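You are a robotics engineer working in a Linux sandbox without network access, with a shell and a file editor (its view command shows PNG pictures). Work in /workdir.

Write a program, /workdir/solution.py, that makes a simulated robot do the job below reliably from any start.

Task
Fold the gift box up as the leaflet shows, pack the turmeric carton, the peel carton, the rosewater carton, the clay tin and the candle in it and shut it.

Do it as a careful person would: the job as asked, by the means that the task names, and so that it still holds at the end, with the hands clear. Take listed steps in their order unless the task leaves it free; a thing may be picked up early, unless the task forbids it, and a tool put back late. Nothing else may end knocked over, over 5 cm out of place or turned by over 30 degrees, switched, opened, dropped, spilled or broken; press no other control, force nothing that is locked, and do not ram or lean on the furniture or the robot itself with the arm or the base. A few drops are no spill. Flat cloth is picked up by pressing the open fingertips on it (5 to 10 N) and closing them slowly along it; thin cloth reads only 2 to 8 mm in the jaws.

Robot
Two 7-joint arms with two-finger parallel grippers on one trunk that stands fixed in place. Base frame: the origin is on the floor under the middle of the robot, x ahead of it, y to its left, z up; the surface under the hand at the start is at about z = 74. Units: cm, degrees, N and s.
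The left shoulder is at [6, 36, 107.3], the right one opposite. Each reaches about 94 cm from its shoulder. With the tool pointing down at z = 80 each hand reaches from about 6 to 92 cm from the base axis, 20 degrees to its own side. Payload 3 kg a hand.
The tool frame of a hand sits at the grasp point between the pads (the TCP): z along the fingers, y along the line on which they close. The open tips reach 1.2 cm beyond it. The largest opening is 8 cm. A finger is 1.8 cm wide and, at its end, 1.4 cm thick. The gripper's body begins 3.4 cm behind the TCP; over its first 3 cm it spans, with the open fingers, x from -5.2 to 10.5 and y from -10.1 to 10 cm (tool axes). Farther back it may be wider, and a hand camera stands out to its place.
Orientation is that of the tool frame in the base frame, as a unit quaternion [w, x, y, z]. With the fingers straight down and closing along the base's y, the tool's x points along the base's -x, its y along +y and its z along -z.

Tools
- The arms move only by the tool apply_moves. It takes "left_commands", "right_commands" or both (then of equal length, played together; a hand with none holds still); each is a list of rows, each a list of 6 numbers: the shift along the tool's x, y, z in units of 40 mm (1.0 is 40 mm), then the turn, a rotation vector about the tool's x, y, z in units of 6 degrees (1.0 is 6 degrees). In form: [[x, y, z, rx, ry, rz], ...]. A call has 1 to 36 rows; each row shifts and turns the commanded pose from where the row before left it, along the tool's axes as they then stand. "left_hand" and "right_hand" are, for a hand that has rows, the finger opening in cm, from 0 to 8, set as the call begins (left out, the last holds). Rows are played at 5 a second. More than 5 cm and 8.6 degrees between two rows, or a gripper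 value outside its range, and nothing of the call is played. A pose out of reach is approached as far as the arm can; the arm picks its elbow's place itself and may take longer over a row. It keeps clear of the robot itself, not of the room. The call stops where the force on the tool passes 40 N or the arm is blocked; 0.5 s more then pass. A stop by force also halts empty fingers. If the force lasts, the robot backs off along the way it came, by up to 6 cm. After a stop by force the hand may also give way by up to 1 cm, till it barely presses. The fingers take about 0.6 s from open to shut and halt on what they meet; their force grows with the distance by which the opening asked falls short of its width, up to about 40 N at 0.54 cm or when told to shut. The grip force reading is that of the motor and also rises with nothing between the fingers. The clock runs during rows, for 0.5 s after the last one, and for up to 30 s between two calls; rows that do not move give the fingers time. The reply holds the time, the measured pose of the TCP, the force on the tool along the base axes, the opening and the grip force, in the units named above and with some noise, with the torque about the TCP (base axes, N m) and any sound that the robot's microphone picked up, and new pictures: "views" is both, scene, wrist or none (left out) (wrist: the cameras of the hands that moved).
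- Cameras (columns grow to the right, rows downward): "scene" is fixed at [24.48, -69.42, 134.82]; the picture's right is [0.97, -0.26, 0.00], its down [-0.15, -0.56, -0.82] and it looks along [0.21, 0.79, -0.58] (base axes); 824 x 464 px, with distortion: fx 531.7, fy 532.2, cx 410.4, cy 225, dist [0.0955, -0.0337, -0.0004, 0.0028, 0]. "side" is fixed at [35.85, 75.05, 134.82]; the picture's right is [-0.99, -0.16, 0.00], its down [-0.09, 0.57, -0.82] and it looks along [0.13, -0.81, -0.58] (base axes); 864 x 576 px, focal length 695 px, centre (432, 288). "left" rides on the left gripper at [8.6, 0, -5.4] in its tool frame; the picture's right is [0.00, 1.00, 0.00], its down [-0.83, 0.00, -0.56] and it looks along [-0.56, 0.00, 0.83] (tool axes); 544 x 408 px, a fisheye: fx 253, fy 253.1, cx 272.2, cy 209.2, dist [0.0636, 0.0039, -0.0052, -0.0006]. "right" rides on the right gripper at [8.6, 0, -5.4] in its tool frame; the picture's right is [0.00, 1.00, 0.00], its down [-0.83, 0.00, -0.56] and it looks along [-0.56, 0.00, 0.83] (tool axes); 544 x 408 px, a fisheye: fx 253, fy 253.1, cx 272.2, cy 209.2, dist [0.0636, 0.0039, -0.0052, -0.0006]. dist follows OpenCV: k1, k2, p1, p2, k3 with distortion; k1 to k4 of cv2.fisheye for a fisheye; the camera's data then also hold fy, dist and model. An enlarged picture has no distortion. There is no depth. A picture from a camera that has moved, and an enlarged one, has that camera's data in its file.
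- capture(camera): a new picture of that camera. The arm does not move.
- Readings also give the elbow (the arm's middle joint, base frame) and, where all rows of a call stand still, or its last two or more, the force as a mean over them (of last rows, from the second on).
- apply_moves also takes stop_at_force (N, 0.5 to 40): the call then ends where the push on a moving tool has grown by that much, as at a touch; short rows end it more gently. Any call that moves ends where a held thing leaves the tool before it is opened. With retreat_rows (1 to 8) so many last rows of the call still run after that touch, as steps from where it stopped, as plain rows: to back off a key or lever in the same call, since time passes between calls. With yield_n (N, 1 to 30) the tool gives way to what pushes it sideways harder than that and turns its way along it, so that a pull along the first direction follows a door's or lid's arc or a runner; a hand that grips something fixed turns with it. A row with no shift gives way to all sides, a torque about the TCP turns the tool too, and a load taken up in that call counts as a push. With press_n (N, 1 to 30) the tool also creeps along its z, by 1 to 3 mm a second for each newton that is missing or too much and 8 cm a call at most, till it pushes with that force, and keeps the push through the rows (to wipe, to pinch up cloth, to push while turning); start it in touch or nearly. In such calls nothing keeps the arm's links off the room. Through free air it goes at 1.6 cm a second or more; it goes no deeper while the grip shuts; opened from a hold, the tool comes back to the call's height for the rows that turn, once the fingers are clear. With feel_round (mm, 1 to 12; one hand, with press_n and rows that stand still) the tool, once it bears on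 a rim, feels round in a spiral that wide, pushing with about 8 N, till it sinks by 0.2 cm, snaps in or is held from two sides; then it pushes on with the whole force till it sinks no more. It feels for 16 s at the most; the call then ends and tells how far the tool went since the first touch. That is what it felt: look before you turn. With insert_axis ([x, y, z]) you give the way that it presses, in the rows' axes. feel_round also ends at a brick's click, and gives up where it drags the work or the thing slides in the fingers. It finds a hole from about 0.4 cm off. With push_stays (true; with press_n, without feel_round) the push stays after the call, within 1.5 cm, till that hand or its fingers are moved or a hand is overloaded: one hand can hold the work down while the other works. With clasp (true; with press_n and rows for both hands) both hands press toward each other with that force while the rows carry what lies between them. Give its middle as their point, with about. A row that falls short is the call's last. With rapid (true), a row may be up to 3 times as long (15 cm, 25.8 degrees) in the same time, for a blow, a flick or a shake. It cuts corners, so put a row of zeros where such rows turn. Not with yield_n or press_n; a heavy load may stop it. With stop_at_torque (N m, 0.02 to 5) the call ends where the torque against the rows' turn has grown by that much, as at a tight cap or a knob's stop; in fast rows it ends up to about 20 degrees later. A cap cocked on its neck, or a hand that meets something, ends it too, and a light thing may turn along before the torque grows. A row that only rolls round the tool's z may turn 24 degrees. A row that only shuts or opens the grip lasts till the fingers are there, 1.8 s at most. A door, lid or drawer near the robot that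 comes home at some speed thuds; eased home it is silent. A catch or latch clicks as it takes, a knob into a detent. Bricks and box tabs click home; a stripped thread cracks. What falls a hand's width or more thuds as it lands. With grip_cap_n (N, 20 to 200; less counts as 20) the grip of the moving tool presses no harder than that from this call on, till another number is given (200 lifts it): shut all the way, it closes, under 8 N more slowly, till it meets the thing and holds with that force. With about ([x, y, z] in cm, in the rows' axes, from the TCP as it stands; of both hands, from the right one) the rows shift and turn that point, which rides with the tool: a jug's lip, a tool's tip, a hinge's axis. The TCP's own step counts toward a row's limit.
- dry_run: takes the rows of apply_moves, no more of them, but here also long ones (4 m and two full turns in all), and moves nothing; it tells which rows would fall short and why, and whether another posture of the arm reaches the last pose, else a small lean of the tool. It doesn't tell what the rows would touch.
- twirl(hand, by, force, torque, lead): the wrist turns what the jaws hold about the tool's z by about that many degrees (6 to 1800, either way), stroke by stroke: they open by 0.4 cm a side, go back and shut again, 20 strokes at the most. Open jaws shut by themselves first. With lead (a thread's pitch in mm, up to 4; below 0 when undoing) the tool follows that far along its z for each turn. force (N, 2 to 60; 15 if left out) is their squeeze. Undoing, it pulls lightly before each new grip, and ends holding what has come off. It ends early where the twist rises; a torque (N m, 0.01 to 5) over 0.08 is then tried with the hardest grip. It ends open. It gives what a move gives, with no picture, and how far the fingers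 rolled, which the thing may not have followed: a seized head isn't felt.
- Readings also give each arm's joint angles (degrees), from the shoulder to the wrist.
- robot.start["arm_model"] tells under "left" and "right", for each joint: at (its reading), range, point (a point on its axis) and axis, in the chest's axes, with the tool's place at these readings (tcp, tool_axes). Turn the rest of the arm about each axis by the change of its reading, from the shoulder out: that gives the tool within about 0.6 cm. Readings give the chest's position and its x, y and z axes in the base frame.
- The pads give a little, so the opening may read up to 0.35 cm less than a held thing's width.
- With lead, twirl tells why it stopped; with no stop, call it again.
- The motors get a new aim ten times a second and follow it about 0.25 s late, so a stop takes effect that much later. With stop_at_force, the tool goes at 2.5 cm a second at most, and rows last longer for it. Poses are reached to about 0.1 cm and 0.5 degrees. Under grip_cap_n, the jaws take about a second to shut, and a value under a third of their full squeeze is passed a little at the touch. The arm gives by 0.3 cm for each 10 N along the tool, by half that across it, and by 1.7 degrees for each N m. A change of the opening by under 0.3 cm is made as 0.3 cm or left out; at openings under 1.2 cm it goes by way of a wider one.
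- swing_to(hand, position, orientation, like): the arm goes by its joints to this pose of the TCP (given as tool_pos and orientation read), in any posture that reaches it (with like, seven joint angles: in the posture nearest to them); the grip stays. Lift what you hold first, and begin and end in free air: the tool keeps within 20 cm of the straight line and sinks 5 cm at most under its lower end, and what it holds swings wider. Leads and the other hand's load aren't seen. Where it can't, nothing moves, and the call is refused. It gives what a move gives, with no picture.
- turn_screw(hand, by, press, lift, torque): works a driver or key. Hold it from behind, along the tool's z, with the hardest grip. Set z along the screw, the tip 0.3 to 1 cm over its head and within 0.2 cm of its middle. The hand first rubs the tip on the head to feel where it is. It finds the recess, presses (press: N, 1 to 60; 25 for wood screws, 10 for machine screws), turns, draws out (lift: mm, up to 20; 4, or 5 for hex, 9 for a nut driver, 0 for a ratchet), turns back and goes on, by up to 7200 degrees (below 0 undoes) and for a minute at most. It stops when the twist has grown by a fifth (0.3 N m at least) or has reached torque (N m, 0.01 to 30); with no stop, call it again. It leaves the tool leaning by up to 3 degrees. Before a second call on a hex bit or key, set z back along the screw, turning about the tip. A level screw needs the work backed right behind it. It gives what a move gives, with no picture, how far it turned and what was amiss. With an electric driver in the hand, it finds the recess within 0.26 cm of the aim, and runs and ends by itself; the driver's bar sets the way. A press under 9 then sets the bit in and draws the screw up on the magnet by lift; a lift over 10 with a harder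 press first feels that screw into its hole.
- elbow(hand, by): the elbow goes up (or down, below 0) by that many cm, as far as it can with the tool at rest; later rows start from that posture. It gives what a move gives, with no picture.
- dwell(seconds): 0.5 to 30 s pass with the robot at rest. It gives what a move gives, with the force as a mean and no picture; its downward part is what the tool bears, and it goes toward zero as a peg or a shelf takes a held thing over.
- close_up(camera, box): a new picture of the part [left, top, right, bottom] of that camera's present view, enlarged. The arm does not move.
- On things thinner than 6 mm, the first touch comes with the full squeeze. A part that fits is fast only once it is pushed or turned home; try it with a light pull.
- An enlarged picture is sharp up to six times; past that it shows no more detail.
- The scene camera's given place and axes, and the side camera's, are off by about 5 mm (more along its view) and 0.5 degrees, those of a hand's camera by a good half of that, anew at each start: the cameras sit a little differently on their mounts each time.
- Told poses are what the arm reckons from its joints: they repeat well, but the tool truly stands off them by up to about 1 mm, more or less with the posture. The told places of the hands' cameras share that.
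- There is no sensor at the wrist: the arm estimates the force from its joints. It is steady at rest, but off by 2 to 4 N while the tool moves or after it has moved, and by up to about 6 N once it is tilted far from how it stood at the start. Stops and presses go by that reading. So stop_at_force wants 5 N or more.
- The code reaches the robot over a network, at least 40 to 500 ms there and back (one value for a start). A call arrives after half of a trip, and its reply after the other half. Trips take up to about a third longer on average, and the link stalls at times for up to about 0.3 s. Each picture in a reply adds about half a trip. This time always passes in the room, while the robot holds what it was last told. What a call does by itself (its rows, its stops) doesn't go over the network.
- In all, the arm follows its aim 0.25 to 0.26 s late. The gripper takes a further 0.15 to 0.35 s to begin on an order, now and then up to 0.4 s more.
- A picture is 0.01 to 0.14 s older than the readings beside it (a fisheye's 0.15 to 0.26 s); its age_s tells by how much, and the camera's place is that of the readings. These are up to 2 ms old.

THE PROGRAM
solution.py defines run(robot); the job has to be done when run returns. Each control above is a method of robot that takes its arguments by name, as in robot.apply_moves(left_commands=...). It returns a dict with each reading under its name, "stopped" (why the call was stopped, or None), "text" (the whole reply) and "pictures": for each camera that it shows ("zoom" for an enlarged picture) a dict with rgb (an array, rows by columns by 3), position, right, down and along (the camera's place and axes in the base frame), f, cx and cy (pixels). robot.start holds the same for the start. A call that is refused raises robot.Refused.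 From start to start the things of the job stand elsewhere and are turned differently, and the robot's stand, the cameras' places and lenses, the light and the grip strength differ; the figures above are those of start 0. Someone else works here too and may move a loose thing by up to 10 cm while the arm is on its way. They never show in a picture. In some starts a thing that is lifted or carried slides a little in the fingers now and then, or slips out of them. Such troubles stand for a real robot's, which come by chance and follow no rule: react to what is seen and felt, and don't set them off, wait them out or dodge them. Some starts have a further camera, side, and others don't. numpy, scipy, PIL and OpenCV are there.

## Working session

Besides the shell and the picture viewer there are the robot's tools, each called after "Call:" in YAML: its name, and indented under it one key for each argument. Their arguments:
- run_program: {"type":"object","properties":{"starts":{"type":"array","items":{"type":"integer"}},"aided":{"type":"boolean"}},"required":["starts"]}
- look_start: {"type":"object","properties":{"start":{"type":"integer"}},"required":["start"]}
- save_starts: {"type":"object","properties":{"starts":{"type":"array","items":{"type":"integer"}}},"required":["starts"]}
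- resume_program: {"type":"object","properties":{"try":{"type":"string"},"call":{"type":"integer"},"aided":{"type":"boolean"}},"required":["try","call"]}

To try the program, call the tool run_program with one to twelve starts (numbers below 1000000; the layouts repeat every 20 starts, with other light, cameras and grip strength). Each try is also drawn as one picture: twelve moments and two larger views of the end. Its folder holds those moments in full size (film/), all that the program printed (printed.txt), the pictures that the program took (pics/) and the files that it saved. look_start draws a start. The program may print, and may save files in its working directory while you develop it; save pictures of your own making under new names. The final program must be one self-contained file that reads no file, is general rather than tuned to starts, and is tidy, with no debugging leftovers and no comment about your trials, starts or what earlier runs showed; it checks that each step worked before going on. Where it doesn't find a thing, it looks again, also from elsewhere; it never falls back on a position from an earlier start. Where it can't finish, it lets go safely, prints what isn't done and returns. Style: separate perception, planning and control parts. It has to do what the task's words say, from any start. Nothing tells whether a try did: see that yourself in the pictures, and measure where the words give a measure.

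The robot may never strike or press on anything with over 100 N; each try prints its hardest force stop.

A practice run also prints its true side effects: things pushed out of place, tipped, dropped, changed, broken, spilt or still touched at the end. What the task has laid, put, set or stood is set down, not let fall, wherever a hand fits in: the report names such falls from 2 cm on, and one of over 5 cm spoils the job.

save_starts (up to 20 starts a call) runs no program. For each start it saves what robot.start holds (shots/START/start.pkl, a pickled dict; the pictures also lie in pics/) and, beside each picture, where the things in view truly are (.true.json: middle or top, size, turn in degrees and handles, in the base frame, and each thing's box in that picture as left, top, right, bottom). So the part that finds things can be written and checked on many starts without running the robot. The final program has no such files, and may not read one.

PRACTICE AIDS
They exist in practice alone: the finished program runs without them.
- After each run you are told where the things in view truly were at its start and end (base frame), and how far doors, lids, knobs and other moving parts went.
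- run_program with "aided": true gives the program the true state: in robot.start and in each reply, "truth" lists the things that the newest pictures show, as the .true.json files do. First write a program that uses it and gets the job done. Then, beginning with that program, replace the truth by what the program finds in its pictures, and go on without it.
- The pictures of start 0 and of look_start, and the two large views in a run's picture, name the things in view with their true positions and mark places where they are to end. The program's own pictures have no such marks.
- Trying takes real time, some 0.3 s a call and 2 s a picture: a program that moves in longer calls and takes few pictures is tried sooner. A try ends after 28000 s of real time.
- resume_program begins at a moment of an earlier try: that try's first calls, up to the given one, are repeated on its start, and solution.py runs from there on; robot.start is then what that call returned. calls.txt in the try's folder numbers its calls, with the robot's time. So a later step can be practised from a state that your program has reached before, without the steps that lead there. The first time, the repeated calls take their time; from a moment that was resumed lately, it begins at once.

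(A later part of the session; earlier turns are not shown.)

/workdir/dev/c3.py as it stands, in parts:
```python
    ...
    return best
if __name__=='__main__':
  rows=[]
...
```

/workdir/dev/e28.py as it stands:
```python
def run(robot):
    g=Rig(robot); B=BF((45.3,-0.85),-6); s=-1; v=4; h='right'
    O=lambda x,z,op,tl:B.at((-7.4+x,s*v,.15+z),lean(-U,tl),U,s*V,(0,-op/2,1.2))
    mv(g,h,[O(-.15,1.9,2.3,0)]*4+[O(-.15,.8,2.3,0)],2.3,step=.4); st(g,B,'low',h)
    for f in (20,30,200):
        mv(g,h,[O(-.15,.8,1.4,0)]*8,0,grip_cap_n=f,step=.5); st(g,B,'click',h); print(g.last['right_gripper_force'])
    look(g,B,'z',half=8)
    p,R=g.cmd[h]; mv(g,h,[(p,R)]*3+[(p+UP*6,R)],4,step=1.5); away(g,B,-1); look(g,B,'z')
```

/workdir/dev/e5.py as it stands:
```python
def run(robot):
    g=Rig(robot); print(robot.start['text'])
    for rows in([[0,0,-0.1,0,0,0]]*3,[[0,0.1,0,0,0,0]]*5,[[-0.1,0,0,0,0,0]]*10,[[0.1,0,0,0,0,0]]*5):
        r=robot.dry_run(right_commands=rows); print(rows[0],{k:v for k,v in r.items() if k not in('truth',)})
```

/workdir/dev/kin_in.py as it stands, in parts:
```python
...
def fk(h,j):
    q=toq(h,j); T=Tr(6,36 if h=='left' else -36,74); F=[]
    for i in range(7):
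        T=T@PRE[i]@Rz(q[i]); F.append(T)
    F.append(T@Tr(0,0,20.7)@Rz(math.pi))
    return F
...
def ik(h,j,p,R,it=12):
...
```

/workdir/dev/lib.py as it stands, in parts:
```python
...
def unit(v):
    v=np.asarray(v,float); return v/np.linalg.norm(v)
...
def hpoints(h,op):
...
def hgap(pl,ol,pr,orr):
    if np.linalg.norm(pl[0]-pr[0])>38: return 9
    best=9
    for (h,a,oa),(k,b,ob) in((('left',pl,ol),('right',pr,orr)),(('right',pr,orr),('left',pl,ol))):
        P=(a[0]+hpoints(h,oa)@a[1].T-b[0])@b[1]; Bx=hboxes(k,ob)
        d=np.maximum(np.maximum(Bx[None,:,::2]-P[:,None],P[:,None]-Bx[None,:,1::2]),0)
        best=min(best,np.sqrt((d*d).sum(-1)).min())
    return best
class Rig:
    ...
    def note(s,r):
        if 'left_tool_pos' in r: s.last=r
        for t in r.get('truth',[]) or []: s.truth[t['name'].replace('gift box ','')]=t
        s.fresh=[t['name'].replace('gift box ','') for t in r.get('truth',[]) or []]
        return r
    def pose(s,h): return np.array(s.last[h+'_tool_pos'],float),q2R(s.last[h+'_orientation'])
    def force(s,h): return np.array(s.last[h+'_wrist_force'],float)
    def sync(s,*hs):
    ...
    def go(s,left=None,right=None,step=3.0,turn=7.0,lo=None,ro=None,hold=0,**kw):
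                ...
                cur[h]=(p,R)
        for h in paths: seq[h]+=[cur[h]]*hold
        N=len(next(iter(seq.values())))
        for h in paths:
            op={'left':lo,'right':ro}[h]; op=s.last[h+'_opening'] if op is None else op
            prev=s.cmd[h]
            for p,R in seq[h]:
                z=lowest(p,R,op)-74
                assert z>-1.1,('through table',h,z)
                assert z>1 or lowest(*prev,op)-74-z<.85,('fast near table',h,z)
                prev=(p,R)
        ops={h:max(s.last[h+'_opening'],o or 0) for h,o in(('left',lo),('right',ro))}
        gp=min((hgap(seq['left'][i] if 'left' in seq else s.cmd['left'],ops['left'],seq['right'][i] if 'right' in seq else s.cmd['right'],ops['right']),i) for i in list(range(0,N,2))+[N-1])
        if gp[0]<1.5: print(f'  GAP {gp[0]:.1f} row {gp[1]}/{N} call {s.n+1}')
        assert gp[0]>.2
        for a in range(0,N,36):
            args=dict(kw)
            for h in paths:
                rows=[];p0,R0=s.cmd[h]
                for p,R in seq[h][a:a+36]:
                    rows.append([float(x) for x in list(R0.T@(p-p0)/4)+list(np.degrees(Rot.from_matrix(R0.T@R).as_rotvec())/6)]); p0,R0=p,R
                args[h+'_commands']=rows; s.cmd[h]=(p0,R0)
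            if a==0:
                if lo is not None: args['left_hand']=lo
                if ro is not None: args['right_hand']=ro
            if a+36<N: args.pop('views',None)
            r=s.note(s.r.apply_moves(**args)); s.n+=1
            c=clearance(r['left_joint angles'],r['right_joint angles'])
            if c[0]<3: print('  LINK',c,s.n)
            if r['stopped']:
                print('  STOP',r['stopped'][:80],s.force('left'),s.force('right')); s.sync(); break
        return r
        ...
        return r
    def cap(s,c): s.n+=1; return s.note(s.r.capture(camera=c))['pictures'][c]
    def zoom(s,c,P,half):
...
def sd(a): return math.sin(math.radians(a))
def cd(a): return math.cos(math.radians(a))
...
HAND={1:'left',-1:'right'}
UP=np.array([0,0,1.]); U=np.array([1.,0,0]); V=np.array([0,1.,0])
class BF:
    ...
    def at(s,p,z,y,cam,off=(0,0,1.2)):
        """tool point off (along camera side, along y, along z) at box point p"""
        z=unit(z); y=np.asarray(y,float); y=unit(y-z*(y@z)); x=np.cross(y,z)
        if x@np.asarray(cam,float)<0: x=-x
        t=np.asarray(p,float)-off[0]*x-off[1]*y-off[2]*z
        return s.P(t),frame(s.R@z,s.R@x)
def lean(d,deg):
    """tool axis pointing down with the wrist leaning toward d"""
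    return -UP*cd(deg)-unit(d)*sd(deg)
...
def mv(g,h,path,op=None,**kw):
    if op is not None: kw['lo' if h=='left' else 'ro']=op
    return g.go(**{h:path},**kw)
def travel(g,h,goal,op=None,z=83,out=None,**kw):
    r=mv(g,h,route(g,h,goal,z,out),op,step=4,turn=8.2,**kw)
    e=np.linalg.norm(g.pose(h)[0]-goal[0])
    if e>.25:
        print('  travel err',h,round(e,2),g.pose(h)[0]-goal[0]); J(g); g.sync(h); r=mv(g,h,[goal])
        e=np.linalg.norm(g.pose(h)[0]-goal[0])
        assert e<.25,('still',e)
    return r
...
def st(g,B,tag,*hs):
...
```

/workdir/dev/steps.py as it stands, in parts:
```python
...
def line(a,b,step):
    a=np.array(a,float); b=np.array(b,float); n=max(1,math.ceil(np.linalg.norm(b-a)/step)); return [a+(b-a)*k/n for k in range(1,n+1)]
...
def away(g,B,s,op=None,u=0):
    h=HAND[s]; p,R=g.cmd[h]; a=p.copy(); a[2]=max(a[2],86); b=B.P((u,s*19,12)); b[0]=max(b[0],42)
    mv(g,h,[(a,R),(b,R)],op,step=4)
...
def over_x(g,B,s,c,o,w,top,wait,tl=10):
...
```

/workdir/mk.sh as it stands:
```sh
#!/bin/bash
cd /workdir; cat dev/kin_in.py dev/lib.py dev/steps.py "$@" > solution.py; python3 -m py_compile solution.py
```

View /workdir/start0/pics/000_scene.png

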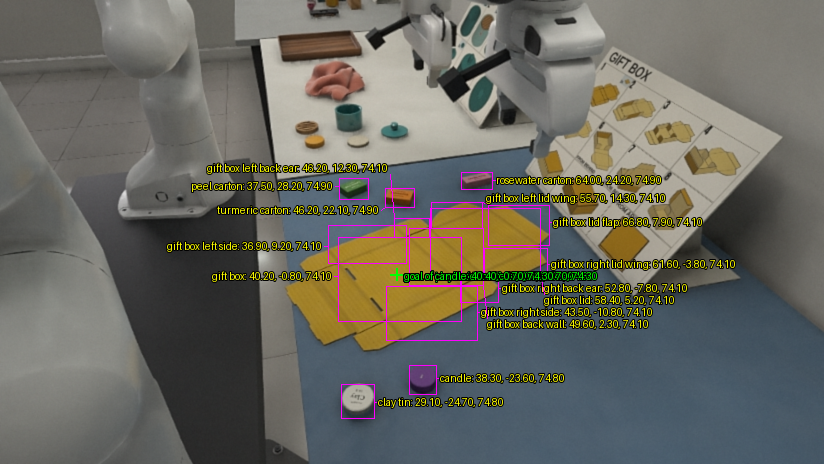

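View /workdir/v/leaf.png

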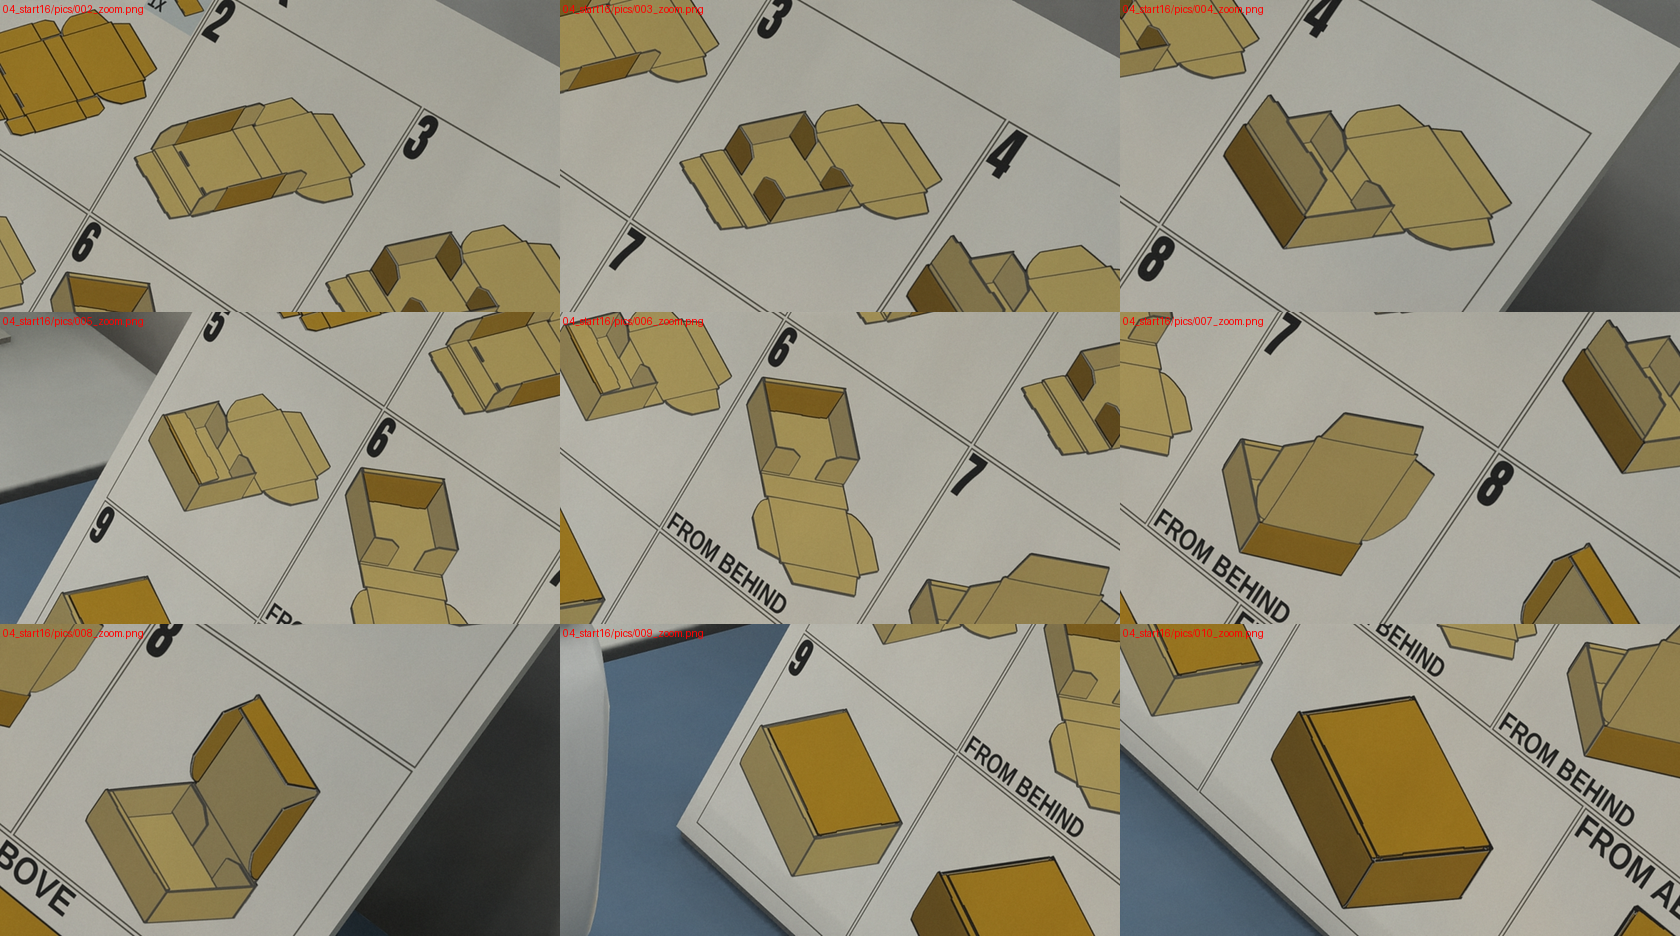

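View /workdir/runs/035_start3/film.png

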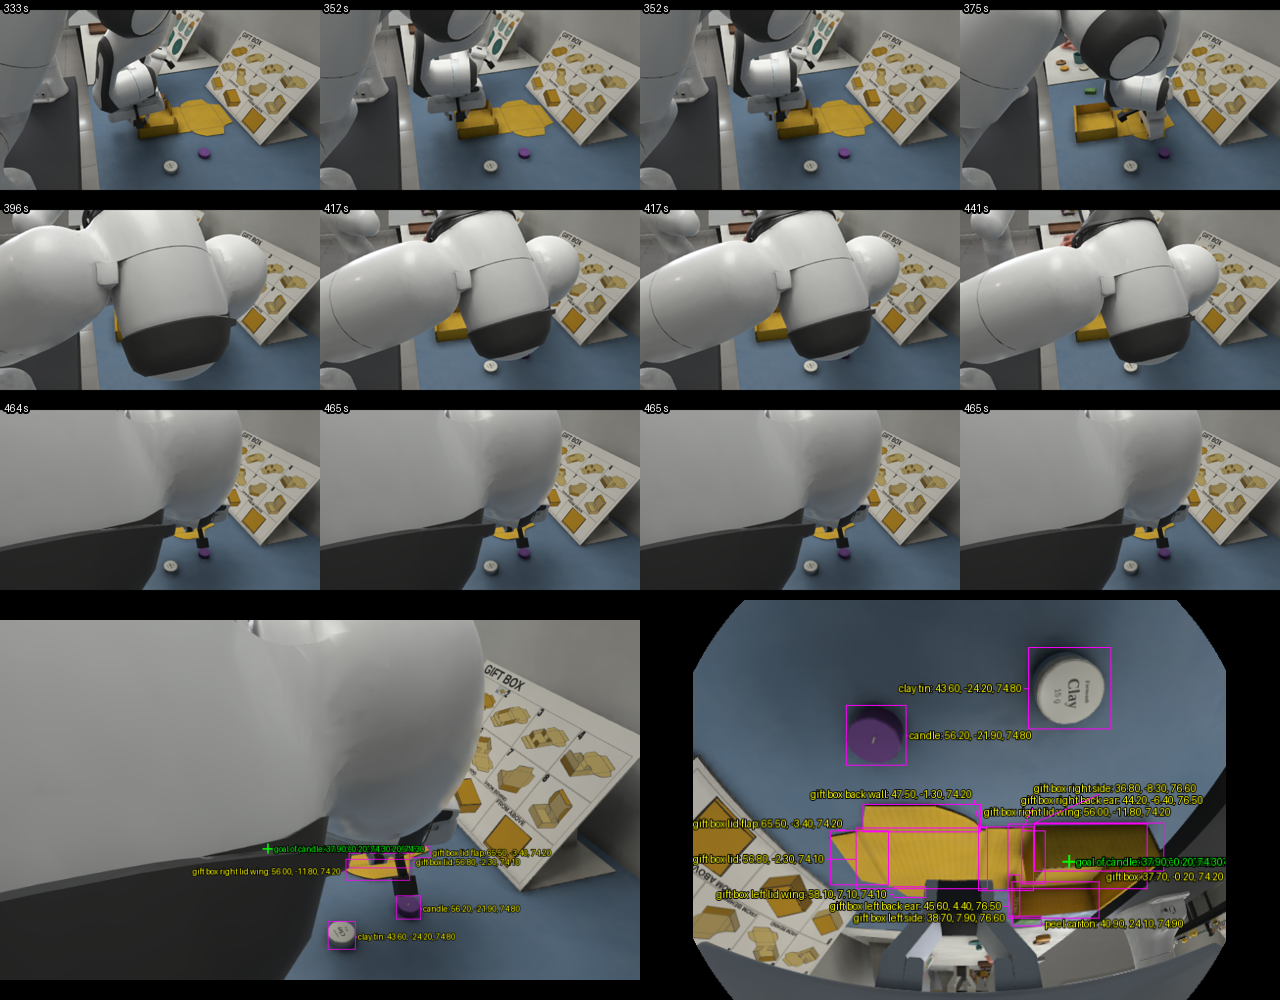

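```bash
cd /workdir; cat >> dev/steps.py <<'EOF'
def pry(g,B,s,c,o,w,cam,d=3.3,top=24,depth=.9,gap=.3,log=(3,8,16)):
    h=HAND[s]; c=np.array(c,float); o=np.array(o,float)
    P=lambda ph,op,z:B.at(c-o*(d+1.35)+UP*(.3+z),lean(-o,ph),o,cam,(0,-(op/2+1.35),1.2))
    op0=d+w+gap
    def span(ph):
        return (d+1.35)*cd(ph)+math.sqrt(w*w-((d+1.35)*sd(ph))**2)-1.35
    travel(g,h,P(-1,op0,2),op0)
    mv(g,h,[P(-1,op0,0),P(-1,op0,-depth)],step=.5,hold=2); st(g,B,'press',h)
    mv(g,h,[P(-1,op0,-depth)]*2+[P(-1,d+w,-depth)]*4,0,grip_cap_n=20); st(g,B,'shut',h)
    a0=0
    for a in list(log)+[top]:
        mv(g,h,[P(b,span(b),-depth) for b in np.arange(a0+1,a+.1,1)],hold=1); a0=a; st(g,B,f'ph{a} span{span(a):.2f}',h)
    op=g.last[h+'_opening']
    mv(g,h,[P(top,op,-depth),P(top,op,.3)],min(8,op+.6),step=.5); st(g,B,'rel',h)
    mv(g,h,[P(top,op,1.5),P(top,op,6)],8,step=1.5); st(g,B,'up',h)
EOF
cat > dev/e31.py <<'EOF'
def run(robot):
    g=Rig(robot); B=BF((37.7,-.2),-6.8)
    away(g,B,-1,u=5); away(g,B,1,u=5)
    for s in(1,-1):
        pry(g,B,s,(20.3,s*7.7,0),s*V,4.1,-U)
        away(g,B,s,u=5)
        g.cap('scene'); st(g,B,'wings')
EOF
sed -i 's/assert z>-1.1/assert z>-1.3/' dev/lib.py
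./mk.sh dev/e31.py
```

```text
(no output)
```

Call:
resume_program:
  try: "035"
  call: 160
  aided: true

```text
refused: try: one of 025_start3, 026_start3, 027_start3, 028_start3, 029_start3, 030_start3, 031_start3, 032_start3, 033_start3, 034_start3, 035_start3, 036_start3
```

Call:
resume_program:
  try: "035_start3"
  call: 160
  aided: true

```text
start 3: the program crashed; ended at 511 s after 16 calls; force stops 1, the hardest at 51 N; side effects: kit box right dust is still touched; picture: runs/037_start3/film.png
truly, at the start (base frame, cm): gift box middle [45.1, -0.8, 74.1], turned -96.0 degrees; turmeric carton middle [51.7, 15.2, 74.9], turned -16.0 degrees; gift box inside top [45.3, -0.8, 74.3], turned -96.0 degrees; peel carton middle [40.9, 24.1, 74.9], turned 159.0 degrees; rosewater carton middle [50.3, 22.2, 74.9], turned 11.0 degrees; clay tin middle [43.6, -24.2, 74.8], turned 99.0 degrees; candle middle [56.2, -21.9, 74.8], turned -135.0 degrees; gift box left side middle [46.2, 9.8, 74.1], turned to -0.0 degrees (shut 90.0, open 0.0); gift box left front ear middle [36.3, 10.7, 74.1], turned to -0.0 degrees (shut 90.0, open 0.0); gift box left back ear middle [55.9, 8.8, 74.1], turned to 0.0 degrees (shut 90.0, open 0.0); gift box right back ear middle [53.8, -12.2, 74.1], turned to 0.0 degrees (shut 90.0, open 0.0); gift box right side middle [44.1, -11.3, 74.1], turned to -0.0 degrees (shut 90.0, open 0.0); gift box right lid wing middle [63.5, -12.2, 74.1], turned to 0.0 degrees (shut 90.0, open 0.0); gift box right front ear middle [34.2, -10.3, 74.1], turned to -0.0 degrees (shut 90.0, open 0.0); gift box left lid wing middle [65.4, 6.8, 74.1], turned to 0.0 degrees (shut 90.0, open 0.0); gift box front wall middle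 [35.4, 0.2, 74.1], turned to -0.0 degrees (shut 90.0, open 0.0)
truly, at the end (base frame, cm): gift box middle [37.2, -1.6, 74.2], turned -95.0 degrees; turmeric carton middle [51.7, 15.2, 74.9], turned -16.0 degrees; gift box inside top [37.4, -1.6, 74.3], turned -95.0 degrees; peel carton middle [40.9, 24.1, 74.9], turned 159.0 degrees; rosewater carton middle [50.3, 22.2, 74.9], turned 11.0 degrees; clay tin middle [43.6, -24.2, 74.8], turned 99.0 degrees; candle middle [56.2, -21.9, 74.8], turned -135.0 degrees; gift box right lid wing middle [55.8, -12.7, 74.2], turned to 0.5 degrees (shut 90.0, open 0.0); gift box lid middle [56.3, -3.2, 74.1], turned to 0.0 degrees (shut 90.0, open 0.0); gift box lid flap middle [65.1, -4.0, 74.2], turned to 0.1 degrees (shut 90.0, open 0.0); gift box back wall middle [47.0, -2.4, 74.2], turned to -0.0 degrees (shut 90.0, open 0.0); gift box right back ear middle [43.9, -7.6, 76.5], turned to 88.0 degrees (shut 90.0, open 0.0); gift box left side middle [37.9, 6.6, 76.6], turned to 90.1 degrees (shut 90.0, open 0.0); gift box left lid wing middle [57.4, 6.3, 74.2], turned to 0.1 degrees (shut 90.0, open 0.0); gift box left back ear middle [44.9, 3.2, 76.5], turned to 86.5 degrees (shut 90.0, open 0.0); gift box right side middle [36.5, -9.7, 76.6], turned to 90.0 degrees (shut 90.0, open 0.0)
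truly, parts that move: gift box left side turns from 90 (shut) to 0 (open) degrees: -0 at the start, -0 to 90.1 on the way, 90.1 at the end; gift box left front ear turns from 90 (shut) to 0 (open) degrees: -0 at the start, -0 to -0 on the way, -0 at the end; gift box left back ear turns from 90 (shut) to 0 (open) degrees: 0 at the start, 0 to 86.5 on the way, 86.5 at the end; gift box right back ear turns from 90 (shut) to 0 (open) degrees: 0 at the start, 0 to 88 on the way, 88 at the end; gift box right side turns from 90 (shut) to 0 (open) degrees: -0 at the start, -0 to 90 on the way, 90 at the end; gift box right lid wing turns from 90 (shut) to 0 (open) degrees: 0 at the start, 0 to 1.5 on the way, 0.5 at the end; gift box right front ear turns from 90 (shut) to 0 (open) degrees: -0 at the start, -0 to -0 on the way, -0 at the end; gift box left lid wing turns from 90 (shut) to 0 (open) degrees: 0 at the start, 0 to 5.7 on the way, 0.1 at the end
0 0.2) y-0 t0 
[5 482s] shut: L t(20.58 8.18 0.23) e(0.27 0.09 0.92)1 F(-2.1 5.6 16.9) o3.39 | lbe=86 llw=1 ls=90 rbe=88 rlw=2 rs=90 | box(0.1 -1.3 0.2) y-1 t0 
[6 484s] ph3 span7.39: L t(20.58 8.14 0.46) e(0.27 0.07 0.80)1 F(-0.0 5.2 12.2) o3.04 | lbe=86 llw=6 ls=90 rbe=88 rlw=2 rs=90 | box(0.1 -1.6 0.2) y-1 t0 
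[7 487s] ph8 span7.30: L t(20.36 7.82 0.44) e(0.06 -0.18 0.35)0 F(0.8 -1.9 4.6) o0.0 | lbe=86 ls=90 rbe=88 rlw=2 rs=90 | box(0.1 -1.4 0.2) y-0 t0 
[8 489s] ph16 span7.01: L t(20.26 7.69 0.91) e(-0.04 -0.04 0.17)0 F(0.7 1.2 0.0) o0.0 | lbe=86 ls=90 rbe=88 rlw=2 rs=90 | box(-0.0 -1.4 0.2) y-0 t0 
[9 492s] ph24 span6.54: L t(20.28 7.26 1.39) e(-0.02 -0.01 0.12)0 F(1.8 0.4 0.1) o0.0 | lbe=86 ls=90 rbe=88 rlw=2 rs=90 | box(-0.0 -1.4 0.2) y-0 t0 
[10 495s] rel: L t(20.30 4.17 1.23) e(-0.00 -0.12 0.08)0 F(0.4 0.9 -0.2) o0.6 | lbe=86 ls=90 rbe=88 rlw=2 rs=90 | box(-0.0 -3.2 0.2) y-1 t0 
[11 497s] up: L t(20.27 4.18 6.93) e(-0.04 -0.10 0.08)0 F(0.4 0.8 -1.2) o7.99 | lbe=86 ls=90 rbe=88 rlw=2 rs=90 | box(-0.0 -3.2 0.2) y-1 t0 
[13 499s] wings: | iw=98 lbe=86 ls=90 rbe=88 rlw=2 rs=90 wt=80 | box(-0.0 -3.2 0.2) y-1 t0 
[15 506s] press: R t(20.33 -8.28 0.32) e(0.02 -0.01 1.01)1 F(-8.2 -7.6 24.7) o7.7 | lbe=86 ls=90 rbe=88 rs=90 | box(-0.0 -3.2 0.2) y-1 t0 
  STOP stopped in row 1 (right hand): the force on the tool passed its limit at 51 N (t [1.4 0.6 0.3] [ 2.9 -1.1  1.7]
[16 510s] shut: R t(20.64 -8.47 0.37) e(0.00 0.00 0.00)0 F(3.0 -0.7 1.7) o0.0 | lbe=86 ls=90 rbe=88 rs=90 | box(-0.3 -1.4 0.2) y2 t0 ['stops so far: 1, the hardest at 51 N']
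Traceback (most recent call last):
  File "solution.py", line 478, in run
    pry(g,B,s,(20.3,s*7.7,0),s*V,4.1,-U)
    ~~~^^^^^^^^^^^^^^^^^^^^^^^^^^^^^^^^^
  File "solution.py", line 470, in pry
    mv(g,h,[P(b,span(b),-depth) for b in np.arange(a0+1,a+.1,1)],hold=1); a0=a; st(g,B,f'ph{a} span{span(a):.2f}',h)
    ~~^^^^^^^^^^^^^^^^^^^^^^^^^^^^^^^^^^^^^^^^^^^^^^^^^^^^^^^^^^^^^^^^^^
  File "solution.py", line 232, in mv
    return g.go(**{h:path},**kw)
           ~~~~^^^^^^^^^^^^^^^^^
  File "solution.py", line 132, in go
    assert z>1 or lowest(*prev,op)-74-z<.85,('fast near table',h,z)
           ^^^^^^^^^^^^^^^^^^^^^^^^^^^^^^^^
AssertionError: ('fast near table', 'right', np.float64(-0.5354392854660546))
```

```bash
cd /workdir; head -8 runs/037_start3/printed.txt; cat runs/036_start3/printed.txt | head -30
```

```text
[4 476s] press: L t(20.34 8.07 0.15) e(0.03 -0.17 0.84)1 F(-6.3 2.1 17.1) o7.74 | lbe=86 ls=90 rbe=88 rlw=2 rs=90 | box(0.1 0.0 0.2) y-0 t0 
[5 482s] shut: L t(20.58 8.18 0.23) e(0.27 0.09 0.92)1 F(-2.1 5.6 16.9) o3.39 | lbe=86 llw=1 ls=90 rbe=88 rlw=2 rs=90 | box(0.1 -1.3 0.2) y-1 t0 
[6 484s] ph3 span7.39: L t(20.58 8.14 0.46) e(0.27 0.07 0.80)1 F(-0.0 5.2 12.2) o3.04 | lbe=86 llw=6 ls=90 rbe=88 rlw=2 rs=90 | box(0.1 -1.6 0.2) y-1 t0 
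[7 487s] ph8 span7.30: L t(20.36 7.82 0.44) e(0.06 -0.18 0.35)0 F(0.8 -1.9 4.6) o0.0 | lbe=86 ls=90 rbe=88 rlw=2 rs=90 | box(0.1 -1.4 0.2) y-0 t0 
[8 489s] ph16 span7.01: L t(20.26 7.69 0.91) e(-0.04 -0.04 0.17)0 F(0.7 1.2 0.0) o0.0 | lbe=86 ls=90 rbe=88 rlw=2 rs=90 | box(-0.0 -1.4 0.2) y-0 t0 
[9 492s] ph24 span6.54: L t(20.28 7.26 1.39) e(-0.02 -0.01 0.12)0 F(1.8 0.4 0.1) o0.0 | lbe=86 ls=90 rbe=88 rlw=2 rs=90 | box(-0.0 -1.4 0.2) y-0 t0 
[10 495s] rel: L t(20.30 4.17 1.23) e(-0.00 -0.12 0.08)0 F(0.4 0.9 -0.2) o0.6 | lbe=86 ls=90 rbe=88 rlw=2 rs=90 | box(-0.0 -3.2 0.2) y-1 t0 
[11 497s] up: L t(20.27 4.18 6.93) e(-0.04 -0.10 0.08)0 F(0.4 0.8 -1.2) o7.99 | lbe=86 ls=90 rbe=88 rlw=2 rs=90 | box(-0.0 -3.2 0.2) y-1 t0 
[2 469s] hold: L t(20.61 4.03 0.51) e(0.11 0.03 1.01)0 F(-7.7 3.6 21.0) o0.0 | lbe=86 ls=90 rbe=88 rlw=2 rs=90 | box(0.1 0.0 0.2) y-0 t0 
[4 476s] edge: R t(20.27 -12.49 0.05) e(-0.04 -0.21 0.07)0 F(-1.3 -6.5 2.2) o0.0 | lbe=86 ls=90 rbe=88 rlw=1 rs=90 | box(0.1 0.0 0.2) y-0 t0 
[5 477s] a6: R t(20.34 -12.48 0.34) e(0.04 -0.39 -0.05)1 F(-0.3 -10.3 -1.3) o0.0 | lbe=86 ls=90 rbe=88 rlw=4 rs=90 | box(0.1 0.0 0.2) y-0 t0 
[6 478s] a14: R t(20.27 -12.04 0.97) e(-0.03 -0.04 0.04)0 F(1.9 -1.8 0.4) o0.0 | lbe=86 ls=90 rbe=88 rlw=4 rs=90 | box(0.1 0.0 0.2) y-0 t0 
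[7 480s] a24: R t(20.24 -11.84 1.62) e(-0.06 -0.04 0.04)0 F(1.0 0.0 1.3) o0.0 | lbe=86 ls=90 rbe=88 rlw=4 rs=90 | box(0.1 0.0 0.2) y-0 t0 
[8 482s] a40: R t(20.30 -11.37 2.54) e(0.00 -0.08 0.04)0 F(1.4 0.4 -1.6) o0.0 | lbe=86 ls=90 rbe=88 rlw=4 rs=90 | box(0.1 0.0 0.2) y-0 t0 
[9 485s] a60: R t(20.26 -10.45 3.44) e(-0.05 -0.09 0.06)0 F(2.0 -1.1 -0.1) o0.0 | lbe=86 ls=90 rbe=88 rlw=4 rs=90 | box(0.1 0.0 0.2) y-0 t0 
[13 493s] hold: R t(20.52 -4.03 0.55) e(0.02 -0.03 1.05)0 F(-2.0 -2.9 24.2) o0.0 | lbe=86 ls=90 rbe=88 rlw=4 rs=90 | box(0.1 0.0 0.2) y1 t0 
[15 500s] edge: L t(20.25 12.66 0.05) e(-0.05 0.37 0.07)1 F(-0.8 7.9 3.5) o0.0 | lbe=86 ls=90 rbe=88 rlw=4 rs=90 | box(0.1 0.0 0.2) y1 t0 
[16 501s] a6: L t(20.26 12.63 0.28) e(-0.03 0.54 -0.11)1 F(1.2 10.5 -1.0) o0.0 | lbe=86 llw=4 ls=90 rbe=88 rlw=4 rs=90 | box(0.1 0.0 0.2) y-0 t0 
[17 502s] a14: L t(20.29 12.06 0.94) e(-0.01 0.06 0.01)0 F(-0.3 0.5 -0.4) o0.0 | lbe=86 llw=1 ls=90 rbe=88 rlw=4 rs=90 | box(0.1 0.0 0.2) y-0 t0 
[18 504s] a24: L t(20.28 11.86 1.63) e(-0.02 0.06 0.05)0 F(-1.2 -0.3 -1.7) o0.0 | lbe=86 llw=1 ls=90 rbe=88 rlw=4 rs=90 | box(0.1 0.0 0.2) y-0 t0 
[19 506s] a40: L t(20.30 11.32 2.54) e(0.00 0.03 0.04)0 F(-0.1 1.3 0.5) o0.0 | lbe=86 llw=1 ls=90 rbe=88 rlw=4 rs=90 | box(0.1 0.0 0.2) y-0 t0 
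[20 509s] a60: L t(20.27 10.38 3.37) e(-0.03 0.02 -0.01)0 F(-0.8 1.3 -0.5) o0.0 | lbe=86 llw=1 ls=90 rbe=88 rlw=4 rs=90 | box(0.1 0.0 0.2) y-0 t0 
[23 513s] wings: | lbe=86 llw=1 ls=90 rbe=88 rlw=4 rs=90 | box(0.1 0.0 0.2) y-0 t0 
```

```bash
cd /workdir; cat >> dev/steps.py <<'EOF'
def hold1(g,B,s,p,e,out,depth=.9,ln=15,pitch=6):
    """one finger of the open hand presses at p; the hand's middle lies toward e"""
    h=HAND[s]; z=unit(lean(out,ln)+unit(e)*sd(pitch))
    P=lambda d:B.at((p[0],p[1],.3+d),z,e,out,(.9,-5.35,1.2))
    travel(g,h,P(2),8); mv(g,h,[P(0),P(-depth)],step=.5,hold=1)
def pad_lift(g,B,s,c,o,w,cam,op=7,upto=46,log=(),pen=.65):
    h=HAND[s]; c=np.array(c,float); o=np.array(o,float); t0=math.degrees(.36/op)
    T=lambda r,z,tl=t0:B.at(c+o*r+UP*z,lean(o,tl),o,cam,(0,op/2,1.2))
    travel(g,h,T(w+.4,1.5),op,out=B.R@V*s*6)
    mv(g,h,[T(*q) for q in line((w+.4,1.5),(w+.4,.25),.45)+line((w+.4,.25),(w+.35,.02),.12)+line((w+.35,.02),(w-.3,.02),.08)],hold=1); st(g,B,'edge',h,HAND[-s])
    def P(a):
        q=np.interp(a,[0,7,25,upto],[.3,pen,pen,.4])
        return T((w-q)*cd(a),.02+(w-.25)*sd(a),t0+10*max(0,a-15)/(upto-15))
    a0=0
    for a in list(log)+[upto]:
        mv(g,h,[P(b) for b in np.arange(a0+1,a+.1,1 if a<=12 else 2)]); a0=a; st(g,B,f'a{a}',h,HAND[-s])
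EOF
cat > dev/e32.py <<'EOF'
def run(robot):
    g=Rig(robot); B=BF((37.7,-.2),-6.8)
    away(g,B,-1,u=5); away(g,B,1,u=5)
    for s in(1,-1):
        hold1(g,B,-s,(21,-s*4.2),-U,-s*V); st(g,B,'hold',HAND[-s])
        pad_lift(g,B,s,(21,s*7.7,0),s*V,4.1,-U,log=(5,11,24))
        if g.truth[('left' if s>0 else 'right')+' lid wing']['now']>25: over_x(g,B,s,(21,s*7.7,0),s*V,4.1,165,5)
        away(g,B,s,u=15); away(g,B,-s,u=15)
        g.cap('scene'); st(g,B,'wings')
EOF
./mk.sh dev/e32.py
```

```text
(no output)
```

Call:
resume_program:
  try: "035_start3"
  call: 160
  aided: true

```text
start 3: the program crashed; ended at 479 s after 5 calls; force stops 0; side effects: kit box lid is still touched; picture: runs/038_start3/film.png
truly, at the start (base frame, cm): gift box middle [45.1, -0.8, 74.1], turned -96.0 degrees; turmeric carton middle [51.7, 15.2, 74.9], turned -16.0 degrees; gift box inside top [45.3, -0.8, 74.3], turned -96.0 degrees; peel carton middle [40.9, 24.1, 74.9], turned 159.0 degrees; rosewater carton middle [50.3, 22.2, 74.9], turned 11.0 degrees; clay tin middle [43.6, -24.2, 74.8], turned 99.0 degrees; candle middle [56.2, -21.9, 74.8], turned -135.0 degrees; gift box left side middle [46.2, 9.8, 74.1], turned to -0.0 degrees (shut 90.0, open 0.0); gift box left front ear middle [36.3, 10.7, 74.1], turned to -0.0 degrees (shut 90.0, open 0.0); gift box left back ear middle [55.9, 8.8, 74.1], turned to 0.0 degrees (shut 90.0, open 0.0); gift box right back ear middle [53.8, -12.2, 74.1], turned to 0.0 degrees (shut 90.0, open 0.0); gift box right side middle [44.1, -11.3, 74.1], turned to -0.0 degrees (shut 90.0, open 0.0); gift box right lid wing middle [63.5, -12.2, 74.1], turned to 0.0 degrees (shut 90.0, open 0.0); gift box right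 front ear middle [34.2, -10.3, 74.1], turned to -0.0 degrees (shut 90.0, open 0.0); gift box left lid wing middle [65.4, 6.8, 74.1], turned to 0.0 degrees (shut 90.0, open 0.0); gift box front wall middle [35.4, 0.2, 74.1], turned to -0.0 degrees (shut 90.0, open 0.0)
truly, at the end (base frame, cm): gift box middle [37.8, -0.2, 74.2], turned -97.0 degrees; turmeric carton middle [51.7, 15.2, 74.9], turned -16.0 degrees; gift box inside top [38.0, -0.2, 74.3], turned -97.0 degrees; peel carton middle [40.9, 24.1, 74.9], turned 159.0 degrees; rosewater carton middle [50.3, 22.2, 74.9], turned 11.0 degrees; clay tin middle [43.6, -24.2, 74.8], turned 99.0 degrees; candle middle [56.2, -21.9, 74.8], turned -135.0 degrees; gift box left lid wing middle [58.2, 7.1, 74.1], turned to 0.0 degrees (shut 90.0, open 0.0); gift box lid middle [56.8, -2.3, 74.1], turned to 0.0 degrees (shut 90.0, open 0.0); gift box right lid wing middle [56.0, -11.8, 74.2], turned to 1.5 degrees (shut 90.0, open 0.0); gift box back wall middle [47.6, -1.3, 74.1], turned to -0.0 degrees (shut 90.0, open 0.0); gift box right back ear middle [44.3, -6.4, 76.5], turned to 88.0 degrees (shut 90.0, open 0.0); gift box lid flap middle [65.6, -3.3, 74.2], turned to 0.1 degrees (shut 90.0, open 0.0); gift box left back ear middle [45.6, 4.4, 76.5], turned to 86.5 degrees (shut 90.0, open 0.0); gift box right side middle [36.9, -8.3, 76.6], turned to 90.0 degrees (shut 90.0, open 0.0); gift box left side middle [38.7, 7.9, 76.6], turned to 90.1 degrees (shut 90.0, open 0.0)
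truly, parts that move: gift box left side turns from 90 (shut) to 0 (open) degrees: -0 at the start, -0 to 90.1 on the way, 90.1 at the end; gift box left front ear turns from 90 (shut) to 0 (open) degrees: -0 at the start, -0 to -0 on the way, -0 at the end; gift box left back ear turns from 90 (shut) to 0 (open) degrees: 0 at the start, 0 to 86.5 on the way, 86.5 at the end; gift box right back ear turns from 90 (shut) to 0 (open) degrees: 0 at the start, 0 to 88 on the way, 88 at the end; gift box right side turns from 90 (shut) to 0 (open) degrees: -0 at the start, -0 to 90 on the way, 90 at the end; gift box right lid wing turns from 90 (shut) to 0 (open) degrees: 0 at the start, 0 to 1.5 on the way, 1.5 at the end; gift box right front ear turns from 90 (shut) to 0 (open) degrees: -0 at the start, -0 to -0 on the way, -0 at the end; gift box left lid wing turns from 90 (shut) to 0 (open) degrees: 0 at the start, 0 to 0 on the way, 0 at the end
[4 473s] hold: R t(15.71 -3.45 0.85) e(0.00 0.02 0.69)1 F(-5.5 -1.5 18.8) o7.87 | lbe=86 ls=90 rbe=88 rlw=2 rs=90 | box(0.1 0.0 0.2) y-0 t0 
  GAP 0.9 row 16/20 call 5
  GAP 0.2 row 8/15 call 6
Traceback (most recent call last):
  File "solution.py", line 495, in run
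    pad_lift(g,B,s,(21,s*7.7,0),s*V,4.1,-U,log=(5,11,24))
    ~~~~~~~~^^^^^^^^^^^^^^^^^^^^^^^^^^^^^^^^^^^^^^^^^^^^^
  File "solution.py", line 483, in pad_lift
    mv(g,h,[T(*q) for q in line((w+.4,1.5),(w+.4,.25),.45)+line((w+.4,.25),(w+.35,.02),.12)+line((w+.35,.02),(w-.3,.02),.08)],hold=1); st(g,B,'edge',h,HAND[-s])
    ~~^^^^^^^^^^^^^^^^^^^^^^^^^^^^^^^^^^^^^^^^^^^^^^^^^^^^^^^^^^^^^^^^^^^^^^^^^^^^^^^^^^^^^^^^^^^^^^^^^^^^^^^^^^^^^^^^^^^^^^^^^^^^^^^
  File "solution.py", line 232, in mv
    return g.go(**{h:path},**kw)
           ~~~~^^^^^^^^^^^^^^^^^
  File "solution.py", line 137, in go
    assert gp[0]>.2
           ^^^^^^^^
AssertionError
```

```bash
cd /workdir; cat > dev/mock.py <<'EOF'
"""kinematic stand-in: python3 dev/mock.py [solution.py]"""
import sys, pickle, numpy as np, runpy, collections
sys.path.insert(0,'/workdir/dev')
import kin_in as K
from scipy.spatial.transform import Rotation as Rot
class T(dict):
    def __missing__(s,k): return {'now':99}
class Mock:
    class Refused(Exception): pass
    def __init__(s,n=3):
        s.start=pickle.load(open(f'/workdir/shots/{n}/start.pkl','rb')); s.t=0
        s.j={h:np.array(s.start[h+'_joint angles']) for h in('left','right')}
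        s.c={}
        for h in s.j:
            F=K.fk(h,s.j[h])[7]; q=s.start[h+'_orientation']
            s.c[h]=(np.array(s.start[h+'_tool_pos'],float),Rot.from_quat([q[1],q[2],q[3],q[0]]).as_matrix())
        s.op={'left':8,'right':8}
    def reply(s):
        r={'time_s':s.t,'stopped':None,'text':'','pictures':s.start['pictures'],'truth':[]}
        for h in s.j:
            x,y,z,w=Rot.from_matrix(s.c[h][1]).as_quat()
            r.update({h+'_tool_pos':list(s.c[h][0]),h+'_orientation':[w,x,y,z],h+'_wrist_force':[0,0,0],h+'_opening':s.op[h],h+'_joint angles':[round(float(a),1) for a in s.j[h]],h+'_gripper_force':0})
        return r
    def apply_moves(s,**k):
        for h in s.j:
            if k.get(h+'_hand') is not None: s.op[h]=k[h+'_hand']
            for row in k.get(h+'_commands') or []:
                p,R=s.c[h]; row=np.array(row); s.c[h]=(p+R@row[:3]*4,R@Rot.from_rotvec(np.radians(row[3:]*6)).as_matrix())
                s.j[h],e=K.ik(h,s.j[h],*s.c[h])
                if e>.3: print('  MOCK unreachable',h,round(e,1),s.j[h].round())
        s.t+=.7+.2*len(k.get('left_commands') or k.get('right_commands'))
        return s.reply()
    def dwell(s,seconds): s.t+=seconds; return s.reply()
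    def capture(s,camera): return s.reply()
    def close_up(s,camera,box): return s.reply()
if __name__=='__main__':
    m=runpy.run_path(sys.argv[1] if len(sys.argv)>1 else '/workdir/solution.py'); G=m['run'].__globals__
    old=G['Rig'].__init__
    def init(s,r): old(s,r); s.truth=T()
    G['Rig'].__init__=init; G['st']=lambda g,B,tag,*h:print(g.n,tag,end='; ')
    m['run'](Mock()); print('done')
EOF
python3 - <<'EOF'
import re
s=open('/workdir/dev/lib.py').read()
s=s.replace("""        best=min(best,np.sqrt((d*d).sum(-1)).min())
""","""        d=np.sqrt((d*d).sum(-1))
        if d.min()<best: i,j=np.unravel_index(d.argmin(),d.shape); best=d.min(); WHO[:]=[h,hpoints(h,oa)[i].round(1),'box',j]
""").replace("_HP={}","_HP={}; WHO=[]").replace("""row {gp[1]}/{N} call {s.n+1}')""","""row {gp[1]}/{N} call {s.n+1}',WHO)""")
open('/workdir/dev/lib.py','w').write(s)
EOF
./mk.sh dev/e32.py; python3 dev/mock.py 2>&1 | tail -8 | cut -c1-200; python3 dev/mock.py 2>&1 | head -4
```

```text
    ~~^^^^^^^^^^^^^^^^^^^^^^^^^^^^^^^^^^^^^^^^^^^^^^^^^^^^^^^^^^^^^^^^^^^^^^^^^^^^^^^^^^^^^^^^^^^^^^^^^^^^^^^^^^^^^^^^^^^^^^^^^^^^^^^
  File "/workdir/solution.py", line 233, in mv
    return g.go(**{h:path},**kw)
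           ~~~~^^^^^^^^^^^^^^^^^
  File "/workdir/solution.py", line 138, in go
    assert gp[0]>.2
           ^^^^^^^^
AssertionError
4 hold;   GAP 0.9 row 10/13 call 5 ['right', array([-5.2, -1.6, -8.2]), 'box', np.int64(0)]
  GAP 0.2 row 8/15 call 6 ['right', array([-5.2, -1.6, -8.2]), 'box', np.int64(1)]
Traceback (most recent call last):
  File "/workdir/dev/mock.py", line 41, in <module>
```

```bash
cd /workdir; sed -i 's/ln=15,pitch=6/ln=17,pitch=4/; s/cam,op=7,upto=46/cam,op=6.5,upto=46/' dev/steps.py; sed -i 's/(21,-s\*4.2)/(20.5,-s*4.9)/' dev/e32.py; ./mk.sh dev/e32.py; python3 dev/mock.py 2>&1 | tail -12 | cut -c1-300
```

```text
4 hold;   GAP 1.1 row 14/15 call 6 ['left', array([  2.6, -10.1,  -8. ]), 'box', np.int64(2)]
6 edge;   GAP 1.0 row 4/5 call 7 ['left', array([  2.6, -10.1,  -8. ]), 'box', np.int64(2)]
7 a5;   GAP 1.0 row 2/6 call 8 ['right', array([-5.2, -1.6, -8.2]), 'box', np.int64(1)]
8 a11;   GAP 1.1 row 0/7 call 9 ['right', array([-5.2, -1.6, -8.2]), 'box', np.int64(0)]
9 a24; 10 a46; 11 off; 13 over; 14 off; 17 wings; 19 hold;   GAP 1.1 row 14/15 call 21 ['right', array([ 2.6, 10.1, -8. ]), 'box', np.int64(2)]
21 edge;   GAP 1.0 row 4/5 call 22 ['right', array([ 2.6, 10.1, -8. ]), 'box', np.int64(2)]
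22 a5;   GAP 1.0 row 2/6 call 23 ['right', array([ 2.6, 10.1, -8. ]), 'box', np.int64(2)]
23 a11;   GAP 1.1 row 0/7 call 24 ['left', array([-5.2,  1.6, -8.2]), 'box', np.int64(0)]
24 a24; 25 a46; 26 off; 28 over; 29 off; 32 wings; done
```

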